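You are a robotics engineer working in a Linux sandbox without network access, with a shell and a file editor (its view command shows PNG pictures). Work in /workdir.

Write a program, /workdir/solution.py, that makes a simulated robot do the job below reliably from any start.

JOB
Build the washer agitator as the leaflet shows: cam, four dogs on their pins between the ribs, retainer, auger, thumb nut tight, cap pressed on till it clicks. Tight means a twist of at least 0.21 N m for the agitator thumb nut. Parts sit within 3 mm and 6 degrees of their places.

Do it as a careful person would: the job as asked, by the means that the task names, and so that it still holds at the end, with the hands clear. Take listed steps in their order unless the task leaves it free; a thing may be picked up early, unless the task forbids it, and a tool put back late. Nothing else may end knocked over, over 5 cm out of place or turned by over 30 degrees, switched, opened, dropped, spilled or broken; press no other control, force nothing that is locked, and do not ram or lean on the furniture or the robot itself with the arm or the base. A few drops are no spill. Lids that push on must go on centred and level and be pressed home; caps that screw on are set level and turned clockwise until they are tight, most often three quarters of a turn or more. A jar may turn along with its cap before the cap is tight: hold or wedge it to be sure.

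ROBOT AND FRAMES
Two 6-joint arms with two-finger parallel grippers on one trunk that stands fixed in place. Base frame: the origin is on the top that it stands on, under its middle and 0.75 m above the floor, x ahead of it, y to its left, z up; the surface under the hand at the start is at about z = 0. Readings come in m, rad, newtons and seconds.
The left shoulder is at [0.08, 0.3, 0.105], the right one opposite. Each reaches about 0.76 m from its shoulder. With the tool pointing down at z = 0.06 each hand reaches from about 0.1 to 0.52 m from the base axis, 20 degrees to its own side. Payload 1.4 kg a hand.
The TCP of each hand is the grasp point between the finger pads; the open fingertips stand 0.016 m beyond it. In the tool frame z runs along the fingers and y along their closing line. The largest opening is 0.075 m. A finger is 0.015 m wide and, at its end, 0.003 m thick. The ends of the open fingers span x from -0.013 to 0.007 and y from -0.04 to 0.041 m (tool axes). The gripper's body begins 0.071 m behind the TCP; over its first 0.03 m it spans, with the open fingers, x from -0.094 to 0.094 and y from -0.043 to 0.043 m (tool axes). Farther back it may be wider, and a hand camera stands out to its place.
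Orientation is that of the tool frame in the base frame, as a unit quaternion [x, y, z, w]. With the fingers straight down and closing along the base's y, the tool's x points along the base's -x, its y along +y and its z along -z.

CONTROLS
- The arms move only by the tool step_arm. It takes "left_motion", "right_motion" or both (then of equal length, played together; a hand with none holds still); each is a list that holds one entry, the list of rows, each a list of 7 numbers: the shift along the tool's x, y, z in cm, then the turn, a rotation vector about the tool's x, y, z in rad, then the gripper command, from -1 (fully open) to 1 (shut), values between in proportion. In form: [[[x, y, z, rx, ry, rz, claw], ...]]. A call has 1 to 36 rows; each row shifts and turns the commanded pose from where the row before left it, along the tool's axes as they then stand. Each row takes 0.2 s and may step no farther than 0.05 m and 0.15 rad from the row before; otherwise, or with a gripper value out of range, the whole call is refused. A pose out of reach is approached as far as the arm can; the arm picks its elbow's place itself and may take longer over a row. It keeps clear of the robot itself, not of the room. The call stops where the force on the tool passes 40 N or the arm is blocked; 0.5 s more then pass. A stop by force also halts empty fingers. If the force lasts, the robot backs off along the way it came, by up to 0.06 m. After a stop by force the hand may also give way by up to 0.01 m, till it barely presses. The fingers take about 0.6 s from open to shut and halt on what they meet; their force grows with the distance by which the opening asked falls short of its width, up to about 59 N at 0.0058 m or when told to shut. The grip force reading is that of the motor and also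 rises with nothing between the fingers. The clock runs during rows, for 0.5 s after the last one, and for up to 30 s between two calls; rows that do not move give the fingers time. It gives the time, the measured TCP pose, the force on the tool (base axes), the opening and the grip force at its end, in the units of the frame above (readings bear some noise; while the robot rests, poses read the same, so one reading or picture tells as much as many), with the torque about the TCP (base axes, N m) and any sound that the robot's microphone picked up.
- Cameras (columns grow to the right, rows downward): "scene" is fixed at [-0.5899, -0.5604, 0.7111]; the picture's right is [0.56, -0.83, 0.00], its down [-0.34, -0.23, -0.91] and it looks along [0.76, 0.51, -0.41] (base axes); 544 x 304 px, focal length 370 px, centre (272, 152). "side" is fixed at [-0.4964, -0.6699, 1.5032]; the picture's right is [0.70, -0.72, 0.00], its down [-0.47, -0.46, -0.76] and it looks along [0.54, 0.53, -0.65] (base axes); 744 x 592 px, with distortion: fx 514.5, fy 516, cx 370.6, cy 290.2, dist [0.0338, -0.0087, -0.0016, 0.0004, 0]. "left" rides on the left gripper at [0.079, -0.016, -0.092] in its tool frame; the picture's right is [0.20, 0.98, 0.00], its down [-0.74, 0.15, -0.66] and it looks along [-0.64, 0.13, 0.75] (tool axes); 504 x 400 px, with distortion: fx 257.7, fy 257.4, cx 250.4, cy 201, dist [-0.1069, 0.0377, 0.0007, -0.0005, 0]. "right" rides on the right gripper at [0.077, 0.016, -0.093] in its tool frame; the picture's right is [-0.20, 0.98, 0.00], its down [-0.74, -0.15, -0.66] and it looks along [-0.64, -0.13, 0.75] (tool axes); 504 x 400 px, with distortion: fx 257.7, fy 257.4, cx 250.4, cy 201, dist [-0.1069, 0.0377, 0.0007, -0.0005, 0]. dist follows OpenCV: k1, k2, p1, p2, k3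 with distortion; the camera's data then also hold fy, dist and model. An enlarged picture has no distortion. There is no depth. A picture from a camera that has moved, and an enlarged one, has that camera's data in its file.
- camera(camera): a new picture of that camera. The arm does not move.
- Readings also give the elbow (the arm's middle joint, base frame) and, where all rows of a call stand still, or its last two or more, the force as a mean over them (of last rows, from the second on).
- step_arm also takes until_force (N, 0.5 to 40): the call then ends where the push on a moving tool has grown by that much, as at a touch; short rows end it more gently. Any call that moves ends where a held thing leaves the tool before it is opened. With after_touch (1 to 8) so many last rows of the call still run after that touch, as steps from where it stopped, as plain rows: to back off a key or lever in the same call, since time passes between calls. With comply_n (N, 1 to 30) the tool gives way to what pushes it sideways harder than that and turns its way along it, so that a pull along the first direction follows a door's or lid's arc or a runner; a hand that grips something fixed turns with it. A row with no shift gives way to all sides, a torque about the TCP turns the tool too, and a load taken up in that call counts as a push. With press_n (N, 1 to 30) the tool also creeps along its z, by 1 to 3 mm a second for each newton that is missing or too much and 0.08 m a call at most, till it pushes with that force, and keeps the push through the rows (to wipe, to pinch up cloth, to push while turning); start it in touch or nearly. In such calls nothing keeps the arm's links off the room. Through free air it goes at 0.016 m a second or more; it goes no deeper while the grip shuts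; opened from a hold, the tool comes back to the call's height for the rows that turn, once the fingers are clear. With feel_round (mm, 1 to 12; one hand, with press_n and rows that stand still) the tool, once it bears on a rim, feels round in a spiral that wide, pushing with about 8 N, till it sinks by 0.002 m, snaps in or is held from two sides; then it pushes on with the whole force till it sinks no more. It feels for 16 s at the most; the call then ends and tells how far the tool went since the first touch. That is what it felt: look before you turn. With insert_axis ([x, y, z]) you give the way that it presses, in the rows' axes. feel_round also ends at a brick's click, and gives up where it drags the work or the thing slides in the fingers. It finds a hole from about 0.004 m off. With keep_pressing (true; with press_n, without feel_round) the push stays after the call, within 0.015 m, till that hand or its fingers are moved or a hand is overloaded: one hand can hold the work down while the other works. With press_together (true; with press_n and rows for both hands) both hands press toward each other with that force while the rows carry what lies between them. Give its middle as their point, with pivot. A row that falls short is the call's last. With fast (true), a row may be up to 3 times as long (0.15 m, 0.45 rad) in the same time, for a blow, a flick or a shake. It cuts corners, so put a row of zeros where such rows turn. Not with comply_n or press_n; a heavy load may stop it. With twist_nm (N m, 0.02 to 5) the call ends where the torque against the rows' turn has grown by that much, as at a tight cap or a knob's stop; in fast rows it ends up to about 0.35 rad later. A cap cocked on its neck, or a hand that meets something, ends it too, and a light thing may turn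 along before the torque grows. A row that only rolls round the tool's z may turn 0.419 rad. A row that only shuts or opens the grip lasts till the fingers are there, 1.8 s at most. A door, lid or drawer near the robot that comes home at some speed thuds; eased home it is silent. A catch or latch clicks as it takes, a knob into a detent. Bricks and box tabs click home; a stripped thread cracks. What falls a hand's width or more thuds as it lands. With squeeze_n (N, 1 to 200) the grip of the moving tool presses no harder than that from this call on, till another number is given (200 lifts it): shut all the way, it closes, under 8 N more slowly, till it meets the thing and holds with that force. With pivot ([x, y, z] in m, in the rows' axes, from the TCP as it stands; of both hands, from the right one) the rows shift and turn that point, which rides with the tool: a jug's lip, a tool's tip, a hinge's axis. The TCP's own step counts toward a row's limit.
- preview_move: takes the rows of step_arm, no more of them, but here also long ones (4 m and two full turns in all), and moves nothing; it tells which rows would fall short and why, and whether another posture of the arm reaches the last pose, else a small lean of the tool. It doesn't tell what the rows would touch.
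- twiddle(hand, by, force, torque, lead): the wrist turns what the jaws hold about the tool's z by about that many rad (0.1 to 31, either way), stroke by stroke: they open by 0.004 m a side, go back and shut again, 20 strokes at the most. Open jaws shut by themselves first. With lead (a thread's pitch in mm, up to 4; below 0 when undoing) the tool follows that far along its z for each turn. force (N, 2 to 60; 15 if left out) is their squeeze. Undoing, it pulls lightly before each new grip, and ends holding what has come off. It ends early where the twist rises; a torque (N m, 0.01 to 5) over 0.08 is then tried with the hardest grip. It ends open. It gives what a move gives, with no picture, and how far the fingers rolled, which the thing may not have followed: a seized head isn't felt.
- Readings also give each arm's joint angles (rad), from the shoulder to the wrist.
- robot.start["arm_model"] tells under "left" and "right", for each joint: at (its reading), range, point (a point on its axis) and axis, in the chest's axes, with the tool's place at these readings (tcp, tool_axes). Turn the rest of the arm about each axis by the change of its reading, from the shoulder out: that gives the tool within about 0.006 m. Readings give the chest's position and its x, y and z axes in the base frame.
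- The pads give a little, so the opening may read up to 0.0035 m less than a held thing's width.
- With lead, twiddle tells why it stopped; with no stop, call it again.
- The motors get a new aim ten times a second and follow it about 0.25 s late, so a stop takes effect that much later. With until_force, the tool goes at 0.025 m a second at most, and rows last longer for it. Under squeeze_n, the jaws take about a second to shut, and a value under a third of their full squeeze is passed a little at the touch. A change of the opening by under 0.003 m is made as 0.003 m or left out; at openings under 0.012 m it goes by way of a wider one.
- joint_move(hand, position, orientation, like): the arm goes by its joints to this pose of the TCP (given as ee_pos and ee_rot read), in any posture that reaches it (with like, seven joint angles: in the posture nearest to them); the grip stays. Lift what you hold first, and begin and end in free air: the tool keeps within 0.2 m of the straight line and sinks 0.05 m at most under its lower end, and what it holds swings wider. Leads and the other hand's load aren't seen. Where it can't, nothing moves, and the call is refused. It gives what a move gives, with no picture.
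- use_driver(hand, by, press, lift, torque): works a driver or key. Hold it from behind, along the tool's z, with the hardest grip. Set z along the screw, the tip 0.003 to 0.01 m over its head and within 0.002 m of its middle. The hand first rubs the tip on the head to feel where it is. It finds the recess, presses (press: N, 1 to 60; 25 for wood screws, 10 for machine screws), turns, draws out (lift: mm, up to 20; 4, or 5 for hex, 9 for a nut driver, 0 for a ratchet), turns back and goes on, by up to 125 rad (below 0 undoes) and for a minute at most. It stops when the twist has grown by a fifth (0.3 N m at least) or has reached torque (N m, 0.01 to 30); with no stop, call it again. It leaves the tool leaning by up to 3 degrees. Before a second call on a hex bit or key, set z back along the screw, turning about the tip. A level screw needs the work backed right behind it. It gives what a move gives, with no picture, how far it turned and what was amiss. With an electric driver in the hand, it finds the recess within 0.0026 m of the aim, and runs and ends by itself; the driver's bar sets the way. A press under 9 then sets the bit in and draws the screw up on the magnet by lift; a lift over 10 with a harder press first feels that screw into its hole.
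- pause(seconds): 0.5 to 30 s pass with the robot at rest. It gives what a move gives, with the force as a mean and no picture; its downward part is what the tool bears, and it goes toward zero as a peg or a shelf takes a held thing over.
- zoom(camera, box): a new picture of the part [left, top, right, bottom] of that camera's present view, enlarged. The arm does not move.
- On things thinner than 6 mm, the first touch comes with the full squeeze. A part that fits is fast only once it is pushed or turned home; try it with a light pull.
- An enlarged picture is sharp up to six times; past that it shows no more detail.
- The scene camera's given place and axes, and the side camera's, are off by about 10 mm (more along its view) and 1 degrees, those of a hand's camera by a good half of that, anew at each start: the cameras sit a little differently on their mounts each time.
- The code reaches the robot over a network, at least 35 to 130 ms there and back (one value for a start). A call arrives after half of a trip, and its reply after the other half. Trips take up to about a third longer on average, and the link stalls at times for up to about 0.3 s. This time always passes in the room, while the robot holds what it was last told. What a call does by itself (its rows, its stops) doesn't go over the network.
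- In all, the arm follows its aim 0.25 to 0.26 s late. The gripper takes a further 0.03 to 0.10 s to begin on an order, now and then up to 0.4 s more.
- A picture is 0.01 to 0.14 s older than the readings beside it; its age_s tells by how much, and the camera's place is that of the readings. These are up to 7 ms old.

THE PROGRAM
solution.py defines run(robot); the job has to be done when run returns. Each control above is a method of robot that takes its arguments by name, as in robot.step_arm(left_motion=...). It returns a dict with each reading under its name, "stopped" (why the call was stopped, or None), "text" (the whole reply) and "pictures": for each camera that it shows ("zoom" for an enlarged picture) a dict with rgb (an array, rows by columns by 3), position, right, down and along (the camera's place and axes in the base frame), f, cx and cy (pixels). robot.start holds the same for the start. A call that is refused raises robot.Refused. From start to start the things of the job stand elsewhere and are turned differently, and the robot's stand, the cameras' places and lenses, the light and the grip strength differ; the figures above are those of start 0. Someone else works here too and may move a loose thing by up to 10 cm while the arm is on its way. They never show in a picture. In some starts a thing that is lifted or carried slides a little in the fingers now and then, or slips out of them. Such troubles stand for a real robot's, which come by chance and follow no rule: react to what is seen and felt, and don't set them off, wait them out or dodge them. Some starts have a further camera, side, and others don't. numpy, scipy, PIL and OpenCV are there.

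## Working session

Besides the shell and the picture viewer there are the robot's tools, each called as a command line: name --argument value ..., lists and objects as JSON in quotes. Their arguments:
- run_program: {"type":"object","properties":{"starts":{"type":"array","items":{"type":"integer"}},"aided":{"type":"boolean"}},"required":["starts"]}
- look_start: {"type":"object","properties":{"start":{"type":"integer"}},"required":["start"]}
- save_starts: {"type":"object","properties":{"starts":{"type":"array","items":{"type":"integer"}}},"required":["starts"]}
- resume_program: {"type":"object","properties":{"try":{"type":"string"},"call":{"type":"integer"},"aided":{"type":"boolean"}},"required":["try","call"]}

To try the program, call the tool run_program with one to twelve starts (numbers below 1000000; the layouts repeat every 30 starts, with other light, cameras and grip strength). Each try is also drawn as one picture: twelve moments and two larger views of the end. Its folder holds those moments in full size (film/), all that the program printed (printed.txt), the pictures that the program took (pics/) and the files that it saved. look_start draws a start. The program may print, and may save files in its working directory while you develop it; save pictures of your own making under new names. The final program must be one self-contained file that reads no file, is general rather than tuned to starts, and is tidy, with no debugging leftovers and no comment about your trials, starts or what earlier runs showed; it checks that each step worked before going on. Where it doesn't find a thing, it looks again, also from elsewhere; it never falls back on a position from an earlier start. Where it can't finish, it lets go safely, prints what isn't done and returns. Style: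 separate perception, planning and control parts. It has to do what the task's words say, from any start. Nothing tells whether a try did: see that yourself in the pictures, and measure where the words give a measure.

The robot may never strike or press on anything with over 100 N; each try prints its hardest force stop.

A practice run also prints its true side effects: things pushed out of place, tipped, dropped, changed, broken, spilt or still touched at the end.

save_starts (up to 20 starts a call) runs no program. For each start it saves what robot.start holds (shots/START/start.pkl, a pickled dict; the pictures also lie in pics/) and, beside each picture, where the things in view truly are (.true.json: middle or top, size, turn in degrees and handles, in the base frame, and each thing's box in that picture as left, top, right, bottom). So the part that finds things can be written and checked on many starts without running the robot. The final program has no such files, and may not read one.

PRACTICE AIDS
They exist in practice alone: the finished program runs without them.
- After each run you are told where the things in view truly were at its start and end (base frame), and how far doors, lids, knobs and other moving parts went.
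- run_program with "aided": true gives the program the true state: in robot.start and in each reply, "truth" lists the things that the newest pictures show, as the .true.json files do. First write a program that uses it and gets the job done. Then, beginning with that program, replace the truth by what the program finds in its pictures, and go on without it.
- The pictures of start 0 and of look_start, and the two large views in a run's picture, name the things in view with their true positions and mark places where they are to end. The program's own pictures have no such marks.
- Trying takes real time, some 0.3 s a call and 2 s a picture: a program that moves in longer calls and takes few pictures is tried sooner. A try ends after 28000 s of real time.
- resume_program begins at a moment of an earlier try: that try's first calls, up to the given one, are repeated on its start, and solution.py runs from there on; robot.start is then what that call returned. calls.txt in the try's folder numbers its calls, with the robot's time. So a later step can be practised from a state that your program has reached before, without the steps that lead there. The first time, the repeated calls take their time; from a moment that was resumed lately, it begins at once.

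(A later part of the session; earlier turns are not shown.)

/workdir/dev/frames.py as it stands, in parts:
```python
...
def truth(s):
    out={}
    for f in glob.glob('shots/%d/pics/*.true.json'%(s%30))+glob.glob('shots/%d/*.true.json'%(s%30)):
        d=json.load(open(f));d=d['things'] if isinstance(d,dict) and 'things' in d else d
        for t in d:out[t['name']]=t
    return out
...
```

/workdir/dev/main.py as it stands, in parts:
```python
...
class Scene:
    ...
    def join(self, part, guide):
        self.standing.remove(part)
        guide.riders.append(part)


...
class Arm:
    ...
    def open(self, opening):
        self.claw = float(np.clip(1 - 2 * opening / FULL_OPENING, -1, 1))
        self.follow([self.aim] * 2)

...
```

run_program --starts '[28,29,42,43,44,45,46,47,48,49,50,51]' --aided true

```text
start 28: the program ran to its end; ended at 1075 s after 780 calls; force stops 0; side effects: none; picture: runs/031_start28/film.png
truly, at the start (base frame, m): agitator base middle [0.243, -0.138, 0.076], turned 70.0 degrees; agitator cam middle [0.268, 0.252, 0.026], turned -90.0 degrees; agitator dog middle [0.364, 0.272, 0.015], turned 0.0 degrees; agitator dog middle [0.364, 0.22, 0.015], turned 0.0 degrees; agitator dog middle [0.364, 0.168, 0.015], turned 0.0 degrees; agitator dog middle [0.365, 0.116, 0.015], turned 0.0 degrees; dog retainer middle [0.268, 0.136, 0.017], turned -90.0 degrees; agitator auger middle [0.297, -0.451, 0.05], turned -64.0 degrees; agitator thumb nut middle [0.308, -0.573, 0.016], turned -64.0 degrees; agitator cap middle [0.386, -0.532, 0.024], turned -64.0 degrees; auger parts board middle [0.315, -0.487, 0.006], turned -64.0 degrees; dog parts board middle [0.312, 0.194, 0.006], turned -90.0 degrees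; dish sponge middle [0.586, 0.205, 0.016]; spray bottle trigger middle [0.555, -0.429, 0.225], turned to -0.0 degrees (shut 0.0, open 20.0); carrot top middle [0.549, -0.622, 0.012], turned -144.0 degrees; spray bottle middle [0.591, -0.424, 0.135], turned 7.0 degrees
truly, at the end (base frame, m): agitator base middle [0.243, -0.138, 0.076], turned 70.0 degrees; agitator cam middle [0.243, -0.139, 0.09], turned -21.0 degrees; agitator dog middle [0.248, -0.108, 0.085], turned 144.0 degrees; agitator dog middle [0.274, -0.144, 0.085], turned 54.0 degrees; agitator dog middle [0.212, -0.133, 0.085], turned -126.0 degrees; agitator dog middle [0.238, -0.169, 0.085], turned -36.0 degrees; dog retainer middle [0.243, -0.139, 0.102], turned -124.0 degrees; agitator auger middle [0.243, -0.138, 0.1], turned 57.0 degrees; agitator thumb nut middle [0.243, -0.138, 0.15], turned 29.0 degrees; agitator cap middle [0.243, -0.138, 0.15], turned -28.0 degrees; auger parts board middle [0.315, -0.487, 0.006], turned -64.0 degrees; dog parts board middle [0.312, 0.194, 0.006], turned -90.0 degrees; spray bottle trigger middle [0.555, -0.429, 0.225], turned to -0.0 degrees (shut 0.0, open 20.0); spray bottle middle [0.591, -0.424, 0.135], turned 7.0 degrees; dish sponge middle [0.586, 0.205, 0.016]; washing machine agitator leaflet middle [0.56, -0.097, 0.133], turned -84.0 degrees
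truly, parts that move: spray bottle trigger turns from 0 (shut) to 20 (open) degrees: -0 at the start, -0 to -0 on the way, -0 at the end
c217 Trying to fit dog 2: the dog is not where it was.
c780 The agitator is built.

start 29: the program ran to its end; ended at 1051 s after 715 calls; force stops 0; side effects: none; picture: runs/031_start29/film.png
truly, at the start (base frame, m): agitator base middle [0.243, -0.116, 0.076], turned 179.0 degrees; agitator cam middle [0.29, 0.245, 0.026], turned -85.0 degrees; agitator dog middle [0.385, 0.272, 0.015], turned 5.0 degrees; agitator dog middle [0.389, 0.221, 0.015], turned 5.0 degrees; agitator dog middle [0.386, 0.175, 0.015], turned -19.0 degrees; agitator dog middle [0.402, 0.136, 0.015], turned -51.0 degrees; dog retainer middle [0.3, 0.129, 0.017], turned -85.0 degrees; agitator auger middle [0.344, -0.407, 0.05], turned -86.0 degrees; agitator thumb nut middle [0.307, -0.523, 0.016], turned -86.0 degrees; agitator cap middle [0.395, -0.516, 0.024], turned -86.0 degrees; auger parts board middle [0.346, -0.446, 0.006], turned -86.0 degrees; dog parts board middle [0.339, 0.19, 0.006], turned -85.0 degrees; dish sponge middle [0.583, 0.216, 0.016]; spray bottle trigger middle [0.517, -0.459, 0.225], turned to -0.0 degrees (shut 0.0, open 20.0); spray bottle middle [0.552, -0.451, 0.135], turned 13.0 degrees; carrot top middle [0.55, -0.586, 0.012], turned -159.0 degrees
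truly, at the end (base frame, m): agitator base middle [0.243, -0.116, 0.076], turned 179.0 degrees; agitator cam middle [0.243, -0.115, 0.09], turned 135.0 degrees; agitator dog middle [0.216, -0.098, 0.085], turned -150.0 degrees; agitator dog middle [0.226, -0.141, 0.085], turned -61.0 degrees; agitator dog middle [0.26, -0.089, 0.085], turned 120.0 degrees; agitator dog middle [0.269, -0.132, 0.085], turned 30.0 degrees; dog retainer middle [0.242, -0.115, 0.102], turned -98.0 degrees; agitator auger middle [0.243, -0.116, 0.1], turned 43.0 degrees; agitator thumb nut middle [0.243, -0.116, 0.15], turned 15.0 degrees; agitator cap middle [0.243, -0.116, 0.15], turned -43.0 degrees; auger parts board middle [0.346, -0.447, 0.006], turned -86.0 degrees; dog parts board middle [0.339, 0.19, 0.006], turned -85.0 degrees; spray bottle trigger middle [0.517, -0.459, 0.225], turned to -0.0 degrees (shut 0.0, open 20.0); spray bottle middle [0.552, -0.451, 0.135], turned 13.0 degrees; washing machine agitator leaflet middle [0.583, -0.18, 0.133], turned -88.0 degrees; dish sponge middle [0.583, 0.216, 0.016]
truly, parts that move: spray bottle trigger turns from 0 (shut) to 20 (open) degrees: -0 at the start, -0 to -0 on the way, -0 at the end
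c715 The agitator is built.

start 42: the program ran to its end; ended at 613 s after 426 calls; force stops 0; side effects: none; picture: runs/031_start42/film.png
truly, at the start (base frame, m): agitator base middle [0.204, -0.081, 0.076], turned 86.0 degrees; agitator cam middle [0.258, 0.314, 0.026], turned 16.0 degrees; agitator dog middle [0.347, 0.309, 0.015], turned 126.0 degrees; agitator dog middle [0.337, 0.274, 0.015], turned -7.0 degrees; agitator dog middle [0.331, 0.222, 0.015], turned -7.0 degrees; agitator dog middle [0.324, 0.171, 0.015], turned -7.0 degrees; dog retainer middle [0.254, 0.198, 0.017], turned -6.0 degrees; agitator auger middle [0.312, -0.394, 0.05], turned -97.0 degrees; agitator thumb nut middle [0.276, -0.484, 0.016], turned -15.0 degrees; agitator cap middle [0.342, -0.511, 0.024], turned -97.0 degrees; auger parts board middle [0.307, -0.434, 0.006], turned -97.0 degrees; dog parts board middle [0.281, 0.254, 0.006], turned -97.0 degrees; dish sponge middle [0.558, 0.237, 0.016]; spray bottle trigger middle [0.501, -0.377, 0.225], turned to -0.0 degrees (shut 0.0, open 20.0); carrot top middle [0.514, -0.517, 0.012], turned -151.0 degrees; spray bottle middle [0.534, -0.394, 0.135], turned -27.0 degrees
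truly, at the end (base frame, m): agitator base middle [0.204, -0.081, 0.076], turned 86.0 degrees; agitator cam middle [0.205, -0.081, 0.09], turned -93.0 degrees; agitator dog middle [0.331, 0.222, 0.015], turned -7.0 degrees; agitator dog middle [0.321, 0.175, 0.015], turned 0.0 degrees; dog retainer middle [0.254, 0.198, 0.017], turned -6.0 degrees; agitator auger middle [0.312, -0.394, 0.05], turned -97.0 degrees; agitator thumb nut middle [0.276, -0.484, 0.016], turned -15.0 degrees; agitator cap middle [0.342, -0.511, 0.024], turned -97.0 degrees; auger parts board middle [0.307, -0.434, 0.006], turned -97.0 degrees; dog parts board middle [0.281, 0.254, 0.006], turned -97.0 degrees; spray bottle trigger middle [0.501, -0.377, 0.225], turned to -0.0 degrees (shut 0.0, open 20.0); spray bottle middle [0.534, -0.394, 0.135], turned -27.0 degrees; carrot top middle [0.514, -0.517, 0.012], turned -151.0 degrees; dish sponge middle [0.558, 0.237, 0.016]; celery stub middle [0.514, -0.559, 0.012], turned -31.0 degrees; scrap saucer middle [0.526, -0.539, 0.01], turned -1.0 degrees
truly, parts that move: spray bottle trigger turns from 0 (shut) to 20 (open) degrees: -0 at the start, -0 to -0 on the way, -0 at the end; pizza box left back ear turns from 90 (shut) to 0 (open) degrees: 0 at the start, 0 to 0 on the way, 0 at the end; pizza box left side turns from 90 (shut) to 0 (open) degrees: 0 at the start, 0 to 0 on the way, 0 at the end; pizza box back wall turns from 90 (shut) to 0 (open) degrees: -0 at the start, -0 to -0 on the way, -0 at the end
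c89 Trying to fit the cam: the right arm was stopped: stopped in row 5 (right hand): the held thing left the tool; the commanded pose is now the measured one.
c177 Trying to fit dog 1: the dog cannot be brought to its place as it is held.
c209 Trying to fit dog 1: the dog cannot be brought to its place as it is held.
c242 Trying to fit dog 1: the dog cannot be brought to its place as it is held.
c275 Trying to fit dog 1: the dog cannot be brought to its place as it is held.
c308 Trying to fit dog 1: the dog cannot be brought to its place as it is held.
c341 Trying to fit dog 1: the dog cannot be brought to its place as it is held.
c372 Trying to fit dog 1: the dog cannot be brought to its place as it is held.
c406 Trying to fit dog 1: the dog cannot be brought to its place as it is held.
c426 Not done: fit dog 1; fit dog 2; fit dog 3; fit dog 4; fit the retainer; fit the auger; start the thumb nut; tighten the thumb nut; set the cap on; press the cap home; take the hands away

start 43: the program ran to its end; ended at 1052 s after 759 calls; force stops 0; side effects: none; picture: runs/031_start43/film.png
truly, at the start (base frame, m): agitator base middle [0.222, -0.084, 0.076], turned -111.0 degrees; agitator cam middle [0.276, 0.353, 0.026], turned -90.0 degrees; agitator dog middle [0.373, 0.373, 0.015], turned 0.0 degrees; agitator dog middle [0.373, 0.321, 0.015], turned 0.0 degrees; agitator dog middle [0.373, 0.269, 0.015], turned 0.0 degrees; agitator dog middle [0.379, 0.234, 0.015], turned -176.0 degrees; dog retainer middle [0.296, 0.248, 0.017], turned 79.0 degrees; agitator auger middle [0.304, -0.345, 0.05], turned -88.0 degrees; agitator thumb nut middle [0.264, -0.461, 0.016], turned -88.0 degrees; agitator cap middle [0.352, -0.455, 0.024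], turned -88.0 degrees; dog parts board middle [0.32, 0.295, 0.006], turned -90.0 degrees; dish sponge middle [0.57, 0.257, 0.016]; spray bottle trigger middle [0.537, -0.319, 0.225], turned to -0.0 degrees (shut 0.0, open 20.0); spray bottle middle [0.574, -0.319, 0.135], turned 0.0 degrees; auger parts board middle [0.306, -0.385, 0.006], turned -88.0 degrees; washing machine agitator leaflet middle [0.546, -0.054, 0.133], turned -89.0 degrees
truly, at the end (base frame, m): agitator base middle [0.222, -0.084, 0.076], turned -112.0 degrees; agitator cam middle [0.222, -0.085, 0.09], turned -100.0 degrees; agitator dog middle [0.221, -0.054, 0.085], turned 156.0 degrees; agitator dog middle [0.191, -0.087, 0.085], turned -109.0 degrees; dog retainer middle [0.222, -0.085, 0.102], turned 48.0 degrees; agitator auger middle [0.222, -0.085, 0.1], turned -97.0 degrees; agitator thumb nut middle [0.222, -0.084, 0.15], turned -95.0 degrees; agitator cap middle [0.222, -0.085, 0.15], turned -56.0 degrees; auger parts board middle [0.306, -0.385, 0.006], turned -88.0 degrees; dog parts board middle [0.32, 0.295, 0.006], turned -90.0 degrees; spray bottle trigger middle [0.537, -0.319, 0.225], turned to -0.0 degrees (shut 0.0, open 20.0); spray bottle middle [0.574, -0.319, 0.135], turned 0.0 degrees; carrot top middle [0.53, -0.46, 0.012], turned -159.0 degrees; celery stub middle [0.524, -0.501, 0.012], turned -39.0 degrees; scrap saucer middle [0.539, -0.483, 0.01], turned -9.0 degrees; dish sponge middle [0.57, 0.257, 0.016]
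truly, parts that move: spray bottle trigger turns from 0 (shut) to 20 (open) degrees: -0 at the start, -0 to -0 on the way, -0 at the end
c759 The agitator is built.

start 44: the program ran to its end; ended at 549 s after 399 calls; force stops 0; side effects: none; picture: runs/031_start44/film.png
truly, at the start (base frame, m): agitator base middle [0.205, -0.094, 0.076], turned 174.0 degrees; agitator cam middle [0.226, 0.353, 0.026], turned -90.0 degrees; agitator dog middle [0.323, 0.373, 0.015], turned 0.0 degrees; agitator dog middle [0.323, 0.321, 0.015], turned 0.0 degrees; agitator dog middle [0.337, 0.283, 0.015], turned 41.0 degrees; agitator dog middle [0.323, 0.217, 0.015], turned 0.0 degrees; dog retainer middle [0.226, 0.237, 0.017], turned -90.0 degrees; agitator auger middle [0.294, -0.359, 0.05], turned -104.0 degrees; agitator thumb nut middle [0.224, -0.459, 0.016], turned -104.0 degrees; agitator cap middle [0.31, -0.478, 0.024], turned -104.0 degrees; auger parts board middle [0.284, -0.398, 0.006], turned -104.0 degrees; dog parts board middle [0.27, 0.295, 0.006], turned -90.0 degrees; dish sponge middle [0.57, 0.296, 0.016]; spray bottle middle [0.494, -0.36, 0.135], turned -12.0 degrees; carrot top middle [0.54, -0.486, 0.012], turned -158.0 degrees; celery stub middle [0.535, -0.528, 0.012], turned -38.0 degrees
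truly, at the end (base frame, m): agitator base middle [0.205, -0.094, 0.076], turned 174.0 degrees; agitator cam middle [0.205, -0.095, 0.09], turned 159.0 degrees; agitator dog middle [0.323, 0.373, 0.015], turned 0.0 degrees; agitator dog middle [0.323, 0.321, 0.015], turned 0.0 degrees; agitator dog middle [0.337, 0.283, 0.015], turned 41.0 degrees; agitator dog middle [0.317, 0.221, 0.015], turned 15.0 degrees; dog retainer middle [0.226, 0.237, 0.017], turned -90.0 degrees; agitator auger middle [0.294, -0.359, 0.05], turned -104.0 degrees; agitator thumb nut middle [0.224, -0.459, 0.016], turned -104.0 degrees; agitator cap middle [0.31, -0.478, 0.024], turned -104.0 degrees; spray bottle trigger middle [0.458, -0.352, 0.225], turned to -0.0 degrees (shut 0.0, open 20.0); auger parts board middle [0.284, -0.398, 0.006], turned -104.0 degrees; dog parts board middle [0.27, 0.295, 0.006], turned -90.0 degrees; spray bottle middle [0.494, -0.36, 0.135], turned -12.0 degrees; dish sponge middle [0.57, 0.296, 0.016]; celery stub middle [0.535, -0.528, 0.012], turned -38.0 degrees
truly, parts that move: spray bottle trigger turns from 0 (shut) to 20 (open) degrees: -0 at the start, -0 to -0 on the way, -0 at the end
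c152 Trying to fit dog 1: the dog cannot be brought to its place as it is held.
c184 Trying to fit dog 1: the dog cannot be brought to its place as it is held.
c220 Trying to fit dog 1: the dog cannot be brought to its place as it is held.
c250 Trying to fit dog 1: the dog cannot be brought to its place as it is held.
c288 Trying to fit dog 1: the dog cannot be brought to its place as it is held.
c318 Trying to fit dog 1: the dog cannot be brought to its place as it is held.
c349 Trying to fit dog 1: the dog cannot be brought to its place as it is held.
c380 Trying to fit dog 1: the dog cannot be brought to its place as it is held.
c399 Not done: fit dog 1; fit dog 2; fit dog 3; fit dog 4; fit the retainer; fit the auger; start the thumb nut; tighten the thumb nut; set the cap on; press the cap home; take the hands away

start 45: the program ran to its end; ended at 1160 s after 772 calls; force stops 0; side effects: none; picture: runs/031_start45/film.png
truly, at the start (base frame, m): agitator base middle [0.283, -0.106, 0.076], turned -94.0 degrees; agitator cam middle [0.276, 0.353, 0.026], turned -90.0 degrees; agitator dog middle [0.373, 0.373, 0.015], turned 0.0 degrees; agitator dog middle [0.373, 0.321, 0.015], turned 0.0 degrees; agitator dog middle [0.362, 0.287, 0.015], turned 29.0 degrees; agitator dog middle [0.373, 0.217, 0.015], turned 0.0 degrees; dog retainer middle [0.276, 0.237, 0.017], turned -90.0 degrees; agitator auger middle [0.348, -0.36, 0.05], turned -81.0 degrees; agitator thumb nut middle [0.321, -0.479, 0.016], turned -81.0 degrees; agitator cap middle [0.408, -0.464, 0.024], turned -81.0 degrees; dog parts board middle [0.32, 0.295, 0.006], turned -90.0 degrees; auger parts board middle [0.354, -0.399, 0.006], turned -81.0 degrees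; spray bottle trigger middle [0.597, -0.323, 0.225], turned to -0.0 degrees (shut 0.0, open 20.0); spray bottle middle [0.632, -0.334, 0.135], turned -16.0 degrees; dish sponge middle [0.628, 0.267, 0.016]; carrot top middle [0.567, -0.496, 0.012], turned -142.0 degrees
truly, at the end (base frame, m): agitator base middle [0.283, -0.106, 0.076], turned -94.0 degrees; agitator cam middle [0.283, -0.106, 0.09], turned -41.0 degrees; agitator dog middle [0.298, -0.079, 0.085], turned 124.0 degrees; agitator dog middle [0.256, -0.09, 0.085], turned -147.0 degrees; agitator dog middle [0.31, -0.121, 0.085], turned 37.0 degrees; agitator dog middle [0.268, -0.133, 0.085], turned -56.0 degrees; dog retainer middle [0.283, -0.106, 0.102], turned -168.0 degrees; agitator auger middle [0.282, -0.106, 0.1], turned -80.0 degrees; agitator thumb nut middle [0.283, -0.106, 0.15], turned 47.0 degrees; agitator cap middle [0.282, -0.106, 0.15], turned -38.0 degrees; dog parts board middle [0.32, 0.295, 0.006], turned -90.0 degrees; auger parts board middle [0.354, -0.399, 0.006], turned -81.0 degrees; spray bottle trigger middle [0.597, -0.323, 0.225], turned to -0.0 degrees (shut 0.0, open 20.0); carrot top middle [0.567, -0.496, 0.012], turned -142.0 degrees; spray bottle middle [0.632, -0.334, 0.135], turned -16.0 degrees; celery stub middle [0.573, -0.538, 0.012], turned -22.0 degrees
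truly, parts that move: spray bottle trigger turns from 0 (shut) to 20 (open) degrees: -0 at the start, -0 to -0 on the way, -0 at the end
c772 The agitator is built.

start 46: the program ran to its end; ended at 1052 s after 754 calls; force stops 0; side effects: none; picture: runs/031_start46/film.png
truly, at the start (base frame, m): agitator base middle [0.296, -0.204, 0.076], turned -95.0 degrees; agitator cam middle [0.276, 0.253, 0.026], turned -90.0 degrees; agitator dog middle [0.373, 0.273, 0.015], turned 0.0 degrees; agitator dog middle [0.373, 0.221, 0.015], turned 0.0 degrees; agitator dog middle [0.373, 0.169, 0.015], turned 0.0 degrees; agitator dog middle [0.373, 0.117, 0.015], turned 0.0 degrees; dog retainer middle [0.276, 0.137, 0.017], turned -90.0 degrees; agitator auger middle [0.282, -0.451, 0.05], turned -75.0 degrees; agitator thumb nut middle [0.268, -0.572, 0.016], turned -75.0 degrees; agitator cap middle [0.353, -0.548, 0.024], turned -75.0 degrees; dog parts board middle [0.32, 0.195, 0.006], turned -90.0 degrees; dish sponge middle [0.567, 0.19, 0.016]; washing machine agitator leaflet middle [0.586, -0.134, 0.133], turned -87.0 degrees; spray bottle trigger middle [0.58, -0.427, 0.225], turned to -0.0 degrees (shut 0.0, open 20.0); auger parts board middle [0.292, -0.489, 0.006], turned -75.0 degrees; spray bottle middle [0.613, -0.444, 0.135], turned -27.0 degrees
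truly, at the end (base frame, m): agitator base middle [0.296, -0.204, 0.076], turned -95.0 degrees; agitator cam middle [0.296, -0.204, 0.09], turned -105.0 degrees; agitator dog middle [0.298, -0.173, 0.085], turned 150.0 degrees; agitator dog middle [0.328, -0.205, 0.085], turned 59.0 degrees; agitator dog middle [0.294, -0.234, 0.085], turned -30.0 degrees; agitator dog middle [0.265, -0.202, 0.085], turned -120.0 degrees; dog retainer middle [0.296, -0.203, 0.102], turned -129.0 degrees; agitator auger middle [0.297, -0.204, 0.1], turned 71.0 degrees; agitator thumb nut middle [0.296, -0.204, 0.15], turned 12.0 degrees; agitator cap middle [0.297, -0.204, 0.15], turned -29.0 degrees; auger parts board middle [0.292, -0.489, 0.006], turned -75.0 degrees; dog parts board middle [0.32, 0.195, 0.006], turned -90.0 degrees; spray bottle trigger middle [0.58, -0.427, 0.225], turned to -0.0 degrees (shut 0.0, open 20.0); spray bottle middle [0.613, -0.444, 0.135], turned -27.0 degrees; dish sponge middle [0.567, 0.19, 0.016]; washing machine agitator leaflet middle [0.586, -0.134, 0.133], turned -87.0 degrees
truly, parts that move: spray bottle trigger turns from 0 (shut) to 20 (open) degrees: -0 at the start, -0 to -0 on the way, -0 at the end
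c81 Trying to fit the cam: the cam is not where it was.
c754 The agitator is built.

start 47: the program ran to its end; ended at 1099 s after 759 calls; force stops 0; side effects: none; picture: runs/031_start47/film.png
truly, at the start (base frame, m): agitator base middle [0.241, -0.086, 0.076], turned -70.0 degrees; agitator cam middle [0.276, 0.353, 0.026], turned -90.0 degrees; agitator dog middle [0.373, 0.373, 0.015], turned 0.0 degrees; agitator dog middle [0.373, 0.321, 0.015], turned 0.0 degrees; agitator dog middle [0.393, 0.268, 0.015], turned -114.0 degrees; agitator dog middle [0.373, 0.217, 0.015], turned 0.0 degrees; dog retainer middle [0.276, 0.237, 0.017], turned -90.0 degrees; agitator auger middle [0.298, -0.367, 0.05], turned -71.0 degrees; agitator thumb nut middle [0.289, -0.477, 0.016], turned 147.0 degrees; agitator cap middle [0.377, -0.458, 0.024], turned -71.0 degrees; dog parts board middle [0.32, 0.295, 0.006], turned -90.0 degrees; spray bottle middle [0.57, -0.33, 0.135], turned 25.0 degrees; auger parts board middle [0.311, -0.405, 0.006], turned -71.0 degrees; dish sponge middle [0.572, 0.279, 0.016]; carrot top middle [0.553, -0.529, 0.012], turned -165.0 degrees; washing machine agitator leaflet middle [0.572, -0.028, 0.133], turned -85.0 degrees
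truly, at the end (base frame, m): agitator base middle [0.242, -0.086, 0.076], turned -71.0 degrees; agitator cam middle [0.242, -0.086, 0.09], turned 33.0 degrees; agitator dog middle [0.22, -0.064, 0.085], turned -162.0 degrees; agitator dog middle [0.22, -0.108, 0.085], turned -72.0 degrees; agitator dog middle [0.264, -0.064, 0.085], turned 108.0 degrees; agitator dog middle [0.264, -0.108, 0.085], turned 19.0 degrees; dog retainer middle [0.242, -0.086, 0.102], turned -121.0 degrees; agitator auger middle [0.241, -0.086, 0.1], turned 87.0 degrees; agitator thumb nut middle [0.242, -0.086, 0.15], turned 126.0 degrees; agitator cap middle [0.241, -0.086, 0.15], turned -36.0 degrees; auger parts board middle [0.311, -0.405, 0.006], turned -71.0 degrees; dog parts board middle [0.32, 0.295, 0.006], turned -90.0 degrees; spray bottle middle [0.57, -0.33, 0.135], turned 25.0 degrees; dish sponge middle [0.572, 0.279, 0.016]; carrot top middle [0.553, -0.529, 0.012], turned -165.0 degrees; celery stub middle [0.543, -0.57, 0.012], turned -45.0 degrees
truly, parts that move: spray bottle trigger turns from 0 (shut) to 20 (open) degrees: -0 at the start, -0 to -0 on the way, -0 at the end
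c759 The agitator is built.

start 48: the program ran to its end; ended at 1208 s after 816 calls; force stops 0; side effects: none; picture: runs/031_start48/film.png
truly, at the start (base frame, m): agitator base middle [0.179, -0.084, 0.076], turned -99.0 degrees; agitator cam middle [0.227, 0.3, 0.026], turned -89.0 degrees; agitator dog middle [0.323, 0.322, 0.015], turned 1.0 degrees; agitator dog middle [0.324, 0.27, 0.015], turned 1.0 degrees; agitator dog middle [0.325, 0.218, 0.015], turned 1.0 degrees; agitator dog middle [0.327, 0.166, 0.015], turned 1.0 degrees; dog retainer middle [0.23, 0.172, 0.017], turned -23.0 degrees; agitator auger middle [0.296, -0.359, 0.05], turned -95.0 degrees; agitator thumb nut middle [0.254, -0.45, 0.016], turned 126.0 degrees; agitator cap middle [0.329, -0.474, 0.024], turned -95.0 degrees; dog parts board middle [0.272, 0.243, 0.006], turned -89.0 degrees; spray bottle trigger middle [0.523, -0.384, 0.225], turned to -0.0 degrees (shut 0.0, open 20.0); auger parts board middle [0.292, -0.399, 0.006], turned -95.0 degrees; spray bottle middle [0.56, -0.382, 0.135], turned 3.0 degrees; dish sponge middle [0.6, 0.246, 0.016]; washing machine agitator leaflet middle [0.548, -0.07, 0.133], turned -92.0 degrees
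truly, at the end (base frame, m): agitator base middle [0.179, -0.084, 0.076], turned -100.0 degrees; agitator cam middle [0.179, -0.084, 0.09], turned 21.0 degrees; agitator dog middle [0.162, -0.058, 0.085], turned -174.0 degrees; agitator dog middle [0.205, -0.067, 0.085], turned 99.0 degrees; agitator dog middle [0.153, -0.1, 0.085], turned -85.0 degrees; agitator dog middle [0.196, -0.11, 0.085], turned 6.0 degrees; dog retainer middle [0.179, -0.083, 0.102], turned 62.0 degrees; agitator auger middle [0.18, -0.083, 0.1], turned -87.0 degrees; agitator thumb nut middle [0.179, -0.084, 0.15], turned 132.0 degrees; agitator cap middle [0.18, -0.083, 0.15], turned -11.0 degrees; auger parts board middle [0.292, -0.399, 0.006], turned -95.0 degrees; dog parts board middle [0.272, 0.243, 0.006], turned -89.0 degrees; spray bottle trigger middle [0.523, -0.384, 0.225], turned to -0.0 degrees (shut 0.0, open 20.0); spray bottle middle [0.56, -0.382, 0.135], turned 3.0 degrees; carrot top middle [0.506, -0.56, 0.012], turned -131.0 degrees; scrap saucer middle [0.526, -0.577, 0.01], turned 19.0 degrees
truly, parts that move: spray bottle trigger turns from 0 (shut) to 20 (open) degrees: -0 at the start, -0 to -0 on the way, -0 at the end
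c376 Trying to fit dog 4: the dog is not where it was.
c531 Trying to fit the auger: the right arm was stopped: stopped in row 4 (right hand): the held thing left the tool; the commanded pose is now the measured one.
c816 The agitator is built.

start 49: the program ran to its end; ended at 1079 s after 709 calls; force stops 0; side effects: none; picture: runs/031_start49/film.png
truly, at the start (base frame, m): agitator base middle [0.229, -0.122, 0.076], turned 164.0 degrees; agitator cam middle [0.276, 0.253, 0.026], turned -90.0 degrees; agitator dog middle [0.373, 0.273, 0.015], turned 0.0 degrees; agitator dog middle [0.373, 0.221, 0.015], turned 0.0 degrees; agitator dog middle [0.373, 0.169, 0.015], turned 0.0 degrees; agitator dog middle [0.373, 0.117, 0.015], turned 0.0 degrees; dog retainer middle [0.276, 0.137, 0.017], turned -90.0 degrees; agitator auger middle [0.348, -0.45, 0.05], turned -107.0 degrees; agitator thumb nut middle [0.272, -0.545, 0.016], turned -107.0 degrees; agitator cap middle [0.356, -0.57, 0.024], turned -107.0 degrees; dog parts board middle [0.32, 0.195, 0.006], turned -90.0 degrees; spray bottle middle [0.572, -0.422, 0.135], turned 10.0 degrees; auger parts board middle [0.336, -0.488, 0.006], turned -107.0 degrees; dish sponge middle [0.596, 0.204, 0.016]; washing machine agitator leaflet middle [0.593, -0.115, 0.133], turned -86.0 degrees; carrot top middle [0.582, -0.611, 0.012], turned -162.0 degrees
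truly, at the end (base frame, m): agitator base middle [0.229, -0.122, 0.076], turned 164.0 degrees; agitator cam middle [0.229, -0.122, 0.09], turned 133.0 degrees; agitator dog middle [0.202, -0.104, 0.085], turned -152.0 degrees; agitator dog middle [0.21, -0.147, 0.085], turned -63.0 degrees; agitator dog middle [0.247, -0.096, 0.085], turned 118.0 degrees; agitator dog middle [0.254, -0.14, 0.085], turned 28.0 degrees; dog retainer middle [0.229, -0.122, 0.102], turned -114.0 degrees; agitator auger middle [0.229, -0.122, 0.1], turned -32.0 degrees; agitator thumb nut middle [0.229, -0.122, 0.15], turned -7.0 degrees; agitator cap middle [0.229, -0.122, 0.15], turned -48.0 degrees; auger parts board middle [0.336, -0.488, 0.006], turned -107.0 degrees; dog parts board middle [0.32, 0.195, 0.006], turned -90.0 degrees; spray bottle trigger middle [0.536, -0.428, 0.225], turned to -0.0 degrees (shut 0.0, open 20.0); spray bottle middle [0.572, -0.422, 0.135], turned 10.0 degrees; dish sponge middle [0.596, 0.204, 0.016]; washing machine agitator leaflet middle [0.593, -0.115, 0.133], turned -86.0 degrees
truly, parts that move: spray bottle trigger turns from 0 (shut) to 20 (open) degrees: -0 at the start, -0 to -0 on the way, -0 at the end
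c203 Trying to fit dog 2: the dog is not where it was.
c709 The agitator is built.

start 50: the program ran to its end; ended at 1003 s after 734 calls; force stops 0; side effects: none; picture: runs/031_start50/film.png
truly, at the start (base frame, m): agitator base middle [0.252, -0.163, 0.076], turned 97.0 degrees; agitator cam middle [0.304, 0.258, 0.026], turned -92.0 degrees; agitator dog middle [0.402, 0.274, 0.015], turned -2.0 degrees; agitator dog middle [0.416, 0.222, 0.015], turned -10.0 degrees; agitator dog middle [0.397, 0.17, 0.015], turned -2.0 degrees; agitator dog middle [0.395, 0.118, 0.015], turned -2.0 degrees; dog retainer middle [0.316, 0.138, 0.017], turned -11.0 degrees; agitator auger middle [0.345, -0.452, 0.05], turned -109.0 degrees; agitator thumb nut middle [0.291, -0.552, 0.016], turned -25.0 degrees; agitator cap middle [0.35, -0.572, 0.024], turned -109.0 degrees; auger parts board middle [0.332, -0.49, 0.006], turned -109.0 degrees; dog parts board middle [0.346, 0.199, 0.006], turned -92.0 degrees; dish sponge middle [0.57, 0.156, 0.016]; spray bottle middle [0.585, -0.415, 0.135], turned 0.0 degrees; carrot top middle [0.605, -0.554, 0.012], turned -161.0 degrees; celery stub middle [0.597, -0.596, 0.012], turned -41.0 degrees
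truly, at the end (base frame, m): agitator base middle [0.252, -0.163, 0.076], turned 97.0 degrees; agitator cam middle [0.252, -0.163, 0.09], turned 127.0 degrees; agitator dog middle [0.228, -0.141, 0.085], turned -158.0 degrees; agitator dog middle [0.231, -0.186, 0.085], turned -69.0 degrees; agitator dog middle [0.273, -0.139, 0.085], turned 112.0 degrees; agitator dog middle [0.275, -0.183, 0.085], turned 25.0 degrees; dog retainer middle [0.252, -0.162, 0.102], turned -66.0 degrees; agitator auger middle [0.252, -0.163, 0.1], turned -39.0 degrees; agitator cap middle [0.252, -0.163, 0.15], turned -46.0 degrees; auger parts board middle [0.332, -0.49, 0.006], turned -109.0 degrees; dog parts board middle [0.346, 0.199, 0.006], turned -92.0 degrees; spray bottle trigger middle [0.549, -0.415, 0.225], turned to -0.0 degrees (shut 0.0, open 20.0); spray bottle middle [0.585, -0.415, 0.135], turned 0.0 degrees; dish sponge middle [0.57, 0.156, 0.016]; washing machine agitator leaflet middle [0.606, -0.145, 0.133], turned -90.0 degrees; carrot top middle [0.605, -0.554, 0.012], turned -161.0 degrees
truly, parts that move: spray bottle trigger turns from 0 (shut) to 20 (open) degrees: -0 at the start, -0 to -0 on the way, -0 at the end
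c734 The agitator is built.

start 51: the program ran to its end; ended at 1196 s after 793 calls; force stops 0; side effects: none; picture: runs/031_start51/film.png
truly, at the start (base frame, m): agitator base middle [0.321, -0.104, 0.076], turned -89.0 degrees; agitator cam middle [0.267, 0.357, 0.026], turned -92.0 degrees; agitator dog middle [0.365, 0.373, 0.015], turned -2.0 degrees; agitator dog middle [0.363, 0.321, 0.015], turned -2.0 degrees; agitator dog middle [0.374, 0.259, 0.015], turned 134.0 degrees; agitator dog middle [0.367, 0.216, 0.015], turned -174.0 degrees; dog retainer middle [0.263, 0.241, 0.017], turned -92.0 degrees; agitator auger middle [0.304, -0.333, 0.05], turned -76.0 degrees; agitator thumb nut middle [0.292, -0.471, 0.016], turned -76.0 degrees; agitator cap middle [0.374, -0.431, 0.024], turned -76.0 degrees; dog parts board middle [0.309, 0.297, 0.006], turned -92.0 degrees; auger parts board middle [0.314, -0.372, 0.006], turned -76.0 degrees; spray bottle trigger middle [0.588, -0.323, 0.225], turned to -0.0 degrees (shut 0.0, open 20.0); dish sponge middle [0.595, 0.313, 0.016]; spray bottle middle [0.618, -0.343, 0.135], turned -34.0 degrees; carrot top middle [0.563, -0.504, 0.012], turned -179.0 degrees
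truly, at the end (base frame, m): agitator base middle [0.321, -0.104, 0.076], turned -89.0 degrees; agitator cam middle [0.321, -0.103, 0.09], turned -114.0 degrees; agitator dog middle [0.29, -0.097, 0.085], turned -130.0 degrees; agitator dog middle [0.328, -0.073, 0.085], turned 140.0 degrees; agitator dog middle [0.352, -0.11, 0.085], turned 49.0 degrees; agitator dog middle [0.315, -0.134, 0.085], turned -39.0 degrees; dog retainer middle [0.321, -0.103, 0.102], turned 166.0 degrees; agitator auger middle [0.321, -0.103, 0.1], turned -105.0 degrees; agitator thumb nut middle [0.321, -0.104, 0.15], turned -65.0 degrees; agitator cap middle [0.321, -0.103, 0.15], turned -51.0 degrees; auger parts board middle [0.314, -0.372, 0.006], turned -76.0 degrees; dog parts board middle [0.309, 0.297, 0.006], turned -92.0 degrees; spray bottle trigger middle [0.588, -0.323, 0.225], turned to -0.0 degrees (shut 0.0, open 20.0); spray bottle middle [0.618, -0.343, 0.135], turned -34.0 degrees; dish sponge middle [0.595, 0.313, 0.016]; carrot top middle [0.563, -0.504, 0.012], turned -179.0 degrees
truly, parts that move: spray bottle trigger turns from 0 (shut) to 20 (open) degrees: -0 at the start, -0 to -0 on the way, -0 at the end
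c793 The agitator is built.
```

```bash
cd /workdir; sed -n '/== c.* fit dog 1/,/!! c2[0-9][0-9]/p' runs/031_start44/log.txt | head -48 | cut -c1-150 | grep -v -E "settle|lower|detect" | tail -24; grep -E "check_seat" runs/031_start43/log.txt | cut -c1-330
```

```text
   c150-150 shut 26.1 mm 21 N
  #47 c152 sight_load dog 0.84 (0.7 -6.8 20.8 y90.1 t178.8) d [ 0.3 -0.2  1.4] [ 0.6  0.5 -0. ] 0.3s
   c143-152 take left dog (316.7 217.2 10.3 y0.0 t0.2)
!! c152 Trying to fit dog 1: the dog cannot be brought to its place as it is held.
== c152 recover left opening 26.1
   c154-154 shut 26.1 mm 22 N
  #48 c158 sight base 0.76 (204.5 -85.9 0.1 y86.6 t0.2) d [-0.7  0.2  0.3] [0.2 0.  0.1] 0.3s
  #49 c161 sight_load dog 0.84 (0.6 -6.7 20.8 y90.1 t178.8) d [-0.1  0.   0.1] [-0.   0.   0.1] 0.3s
  #50 c174 sight dog 0.79 (315.7 218.0 10.1 y15.4 t0.4) d [-0.6  0.7  1.6] [0.4 0.2 0.5] 0.3s
  #51 c177 sight dog 0.81 (315.4 218.2 9.9 y15.4 t0.4) d [-0.4  0.2 -0.2] [0.3 0.2 0. ] 0.5s
   c182-182 shut 26.1 mm 21 N
  #52 c184 sight_load dog 0.84 (-0.0 -6.8 20.9 y90.2 t179.0) d [ 0.6 -0.2  1. ] [0.6 0.4 0.2] 0.3s
   c175-184 take left dog (315.4 218.2 9.9 y15.4 t0.4)
!! c184 Trying to fit dog 1: the dog cannot be brought to its place as it is held.
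== c184 recover left opening 26.1
   c186-186 shut 26.1 mm 21 N
  #53 c190 sight base 0.76 (204.2 -86.1 0.2 y86.6 t0.1) d [-0.3 -0.2  0. ] [ 0.1  0.  -0. ] 0.3s
  #54 c193 sight_load dog 0.83 (-0.0 -6.8 20.9 y90.4 t179.0) d [-0. -0.  0.] [0.1 0.  0.1] 0.2s
  #55 c205 sight dog 0.77 (315.4 219.0 10.2 y15.3 t0.4) d [-0.4  1.3  1.6] [0.3 0.2 0.7] 0.3s
  #56 c208 sight dog 0.80 (314.9 218.7 10.0 y15.3 t0.3) d [-0.5 -0.3 -0.3] [ 0.2  0.1 -0.1] 0.5s
   c218-218 shut 26.1 mm 21 N
  #57 c220 sight_load dog 0.80 (-0.3 -6.7 19.8 y90.0 t179.0) d [-0.3 -0.1  0.9] [0.3 0.5 0.2] 0.3s
   c206-220 take left dog (314.9 218.7 10.0 y15.3 t0.3)
!! c220 Trying to fit dog 1: the dog cannot be brought to its place as it is held.
   c144-145 check_seat [ 0.5 -0.5  0.   0.2  0.2  0.3] base [222 -84  76] y-111.0 t0; cam [222 -85  90] y174.0 t0
   c209-210 check_seat [ 0.3 -0.4 -0.3 -0.1  0.  -0.4] base [222 -84  76] y-111.0 t0; cam [222 -85  90] y173.0 t0; dog [220 -54  85] y158.0 t0
   c269-270 check_seat [ 0.2  0.3  0.1  0.5  1.3 -0.5] base [222 -84  76] y-111.0 t0; cam [222 -85  90] y173.0 t0; dog [254 -82  85] y67.0 t0; dog [220 -54  85] y158.0 t0
   c325-326 check_seat [ 0.3 -0.3  1.   0.1  0.   0.4] base [222 -84  76] y-111.0 t0; cam [222 -84  90] y172.0 t0; dog [190 -86  85] y-112.0 t0; dog [220 -53  85] y157.0 t0
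   c409-410 check_seat [ 1.2 -0.3 -1.5  0.   0.2 -0.5] base [222 -84  76] y-111.0 t0; cam [222 -84  90] y-100.0 t0; dog [254 -83  85] y65.0 t0; dog [ 223 -116   85] y-24.0 t0; dog [222 -52  85] y155.0 t0; dog [192 -86  85] y-115.0 t0
   c481-482 check_seat [ 0.6 -0.5 -0.4 -0.   0.3 -0.2] base [222 -84  76] y-111.0 t0; cam [222 -85  90] y-99.0 t0; dog [254 -83  85] y65.0 t0; dog [ 223 -116   85] y-24.0 t0; dog [222 -53  85] y155.0 t0; dog [192 -86  85] y-115.0 t0; dog retainer [223 -85 102] y48.0 t0
   c529-530 check_seat [ 1.4  0.5 -0.1  0.1  0.1 -1. ] base [222 -84  76] y-111.0 t0; cam [222 -85  90] y-99.0 t0; dog [254 -83  85] y65.0 t0; dog [ 223 -116   85] y-24.0 t0; dog [222 -53  85] y155.0 t0; dog [192 -86  85] y-115.0 t0; dog retainer [223 -85 102] y48.0 t0; auger [223 -84 100] y-99.0 t0
   c707-708 check_seat [  1.    0.   -0.4   1.2   0.3 167.2] base [222 -84  76] y-112.0 t0; cam [222 -85  90] y-100.0 t0; dog [254 -84  85] y63.0 t0; dog [ 224 -116   85] y-25.0 t0; dog [221 -54  85] y156.0 t0; dog [191 -87  85] y-109.0 t0; dog retainer [222 -85 102] y48.0 t0; auger [222 -85 100] y-97.0 t0; thumb nut [222 -84 15
   c738-739 check_seat [ 0.3 -0.1  0.4  0.2  0.2  2.3] base [222 -84  76] y-112.0 t0; cam [222 -85  90] y-100.0 t0; dog [254 -84  85] y63.0 t0; dog [ 224 -116   85] y-25.0 t0; dog [221 -54  85] y156.0 t0; dog [191 -87  85] y-109.0 t0; dog retainer [222 -85 102] y48.0 t0; auger [222 -85 100] y-97.0 t0; thumb nut [222 -84 150] y-9
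   c757-758 check_seat [ -0.4  -0.7  -0.8   0.2  -0.  151.8] base [222 -84  76] y-112.0 t0; cam [222 -85  90] y-100.0 t0; dog [254 -84  85] y62.0 t0; dog [ 224 -116   85] y-25.0 t0; dog [221 -54  85] y156.0 t0; dog [191 -87  85] y-109.0 t0; dog retainer [222 -85 102] y48.0 t0; auger [222 -85 100] y-97.0 t0; thumb nut [222 -84 15
```

```bash
cd /workdir; cat > dev/dogyaw.py <<'EOF'
import re,sys,glob,numpy as np
for d in sorted(sum([glob.glob('/workdir/runs/%s*/truth.txt'%a) for a in sys.argv[1:]],[])):
    hist={};cam=None
    for l in open(d):
        c=int(l.split()[0][1:]);T=[(m[1].strip(),np.array(list(map(float,m.groups()[1:4]))),float(m[5])) for m in re.finditer(r'([a-z ]+) \[ *(-?\d+) +(-?\d+) +(-?\d+)\] y(-?[\d.]+)',l)]
        cams=[t for t in T if t[0].endswith('cam') and 88<t[1][2]<92]
        if not cams:continue
        _,p,y=cams[0]
        for n,q,yd in T:
            if n.endswith('dog') and 83<q[2]<87:
                k=int(round((np.degrees(np.arctan2(*(q-p)[1::-1]))-y-12)/90))%4
                e=(yd-y-75+45)%90-45
                h=hist.setdefault(k,[])
                if not h or abs(h[-1][1]-e)>1.1:h.append((c,e))
    print(d.split('/')[3],' | '.join(' '.join('%d:%.0f'%x for x in h) for h in hist.values()))
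EOF
python3 dev/dogyaw.py 029 031
```

```text
029_start15 228:0 | 291:0 | 374:1 | 458:0
029_start16 233:-1 | 306:0 | 382:-1 748:1 | 458:0
029_start17 191:0 | 259:-1 | 319:-1 | 401:0
029_start18 206:0 | 264:0 | 337:0 | 425:0
029_start19 227:-1 | 284:0 | 368:0 | 460:0
029_start20 194:0 | 258:0 | 334:0 | 424:1
029_start22 200:0 | 258:0 | 320:0 | 433:-1
029_start23 200:0 | 264:1 | 337:-1 | 426:0
029_start24 213:1 | 284:2 540:0 | 353:-1 | 434:0
029_start25 204:0 540:2 | 265:1 | 339:-1 | 423:0 427:3
029_start26 209:0 384:-4 572:-1 | 274:-1 572:-3 | 366:0 385:-2 572:3 | 452:0
029_start27 253:0 | 333:0 356:-2 | 417:0 742:2 | 502:0
031_start28 205:1 390:-1 | 286:0 | 373:0 | 457:0
031_start29 209:0 | 271:0 | 339:-1 | 412:0
031_start42 
031_start43 202:0 559:5 | 263:-1 667:1 | 319:1 562:-1 | 403:0 559:-2
031_start44 
031_start45 185:0 | 248:1 267:3 | 361:0 | 448:0
031_start46 207:0 | 282:-1 | 359:-1 | 430:-1
031_start47 200:1 | 264:0 | 326:-1 | 406:0
031_start48 204:0 | 265:0 | 342:0 346:3 | 444:0
031_start49 192:0 | 267:0 | 324:0 | 406:0
031_start50 200:0 205:3 | 266:1 | 327:0 | 404:0
031_start51 184:0 | 263:0 364:-2 | 344:0 | 426:-1
```

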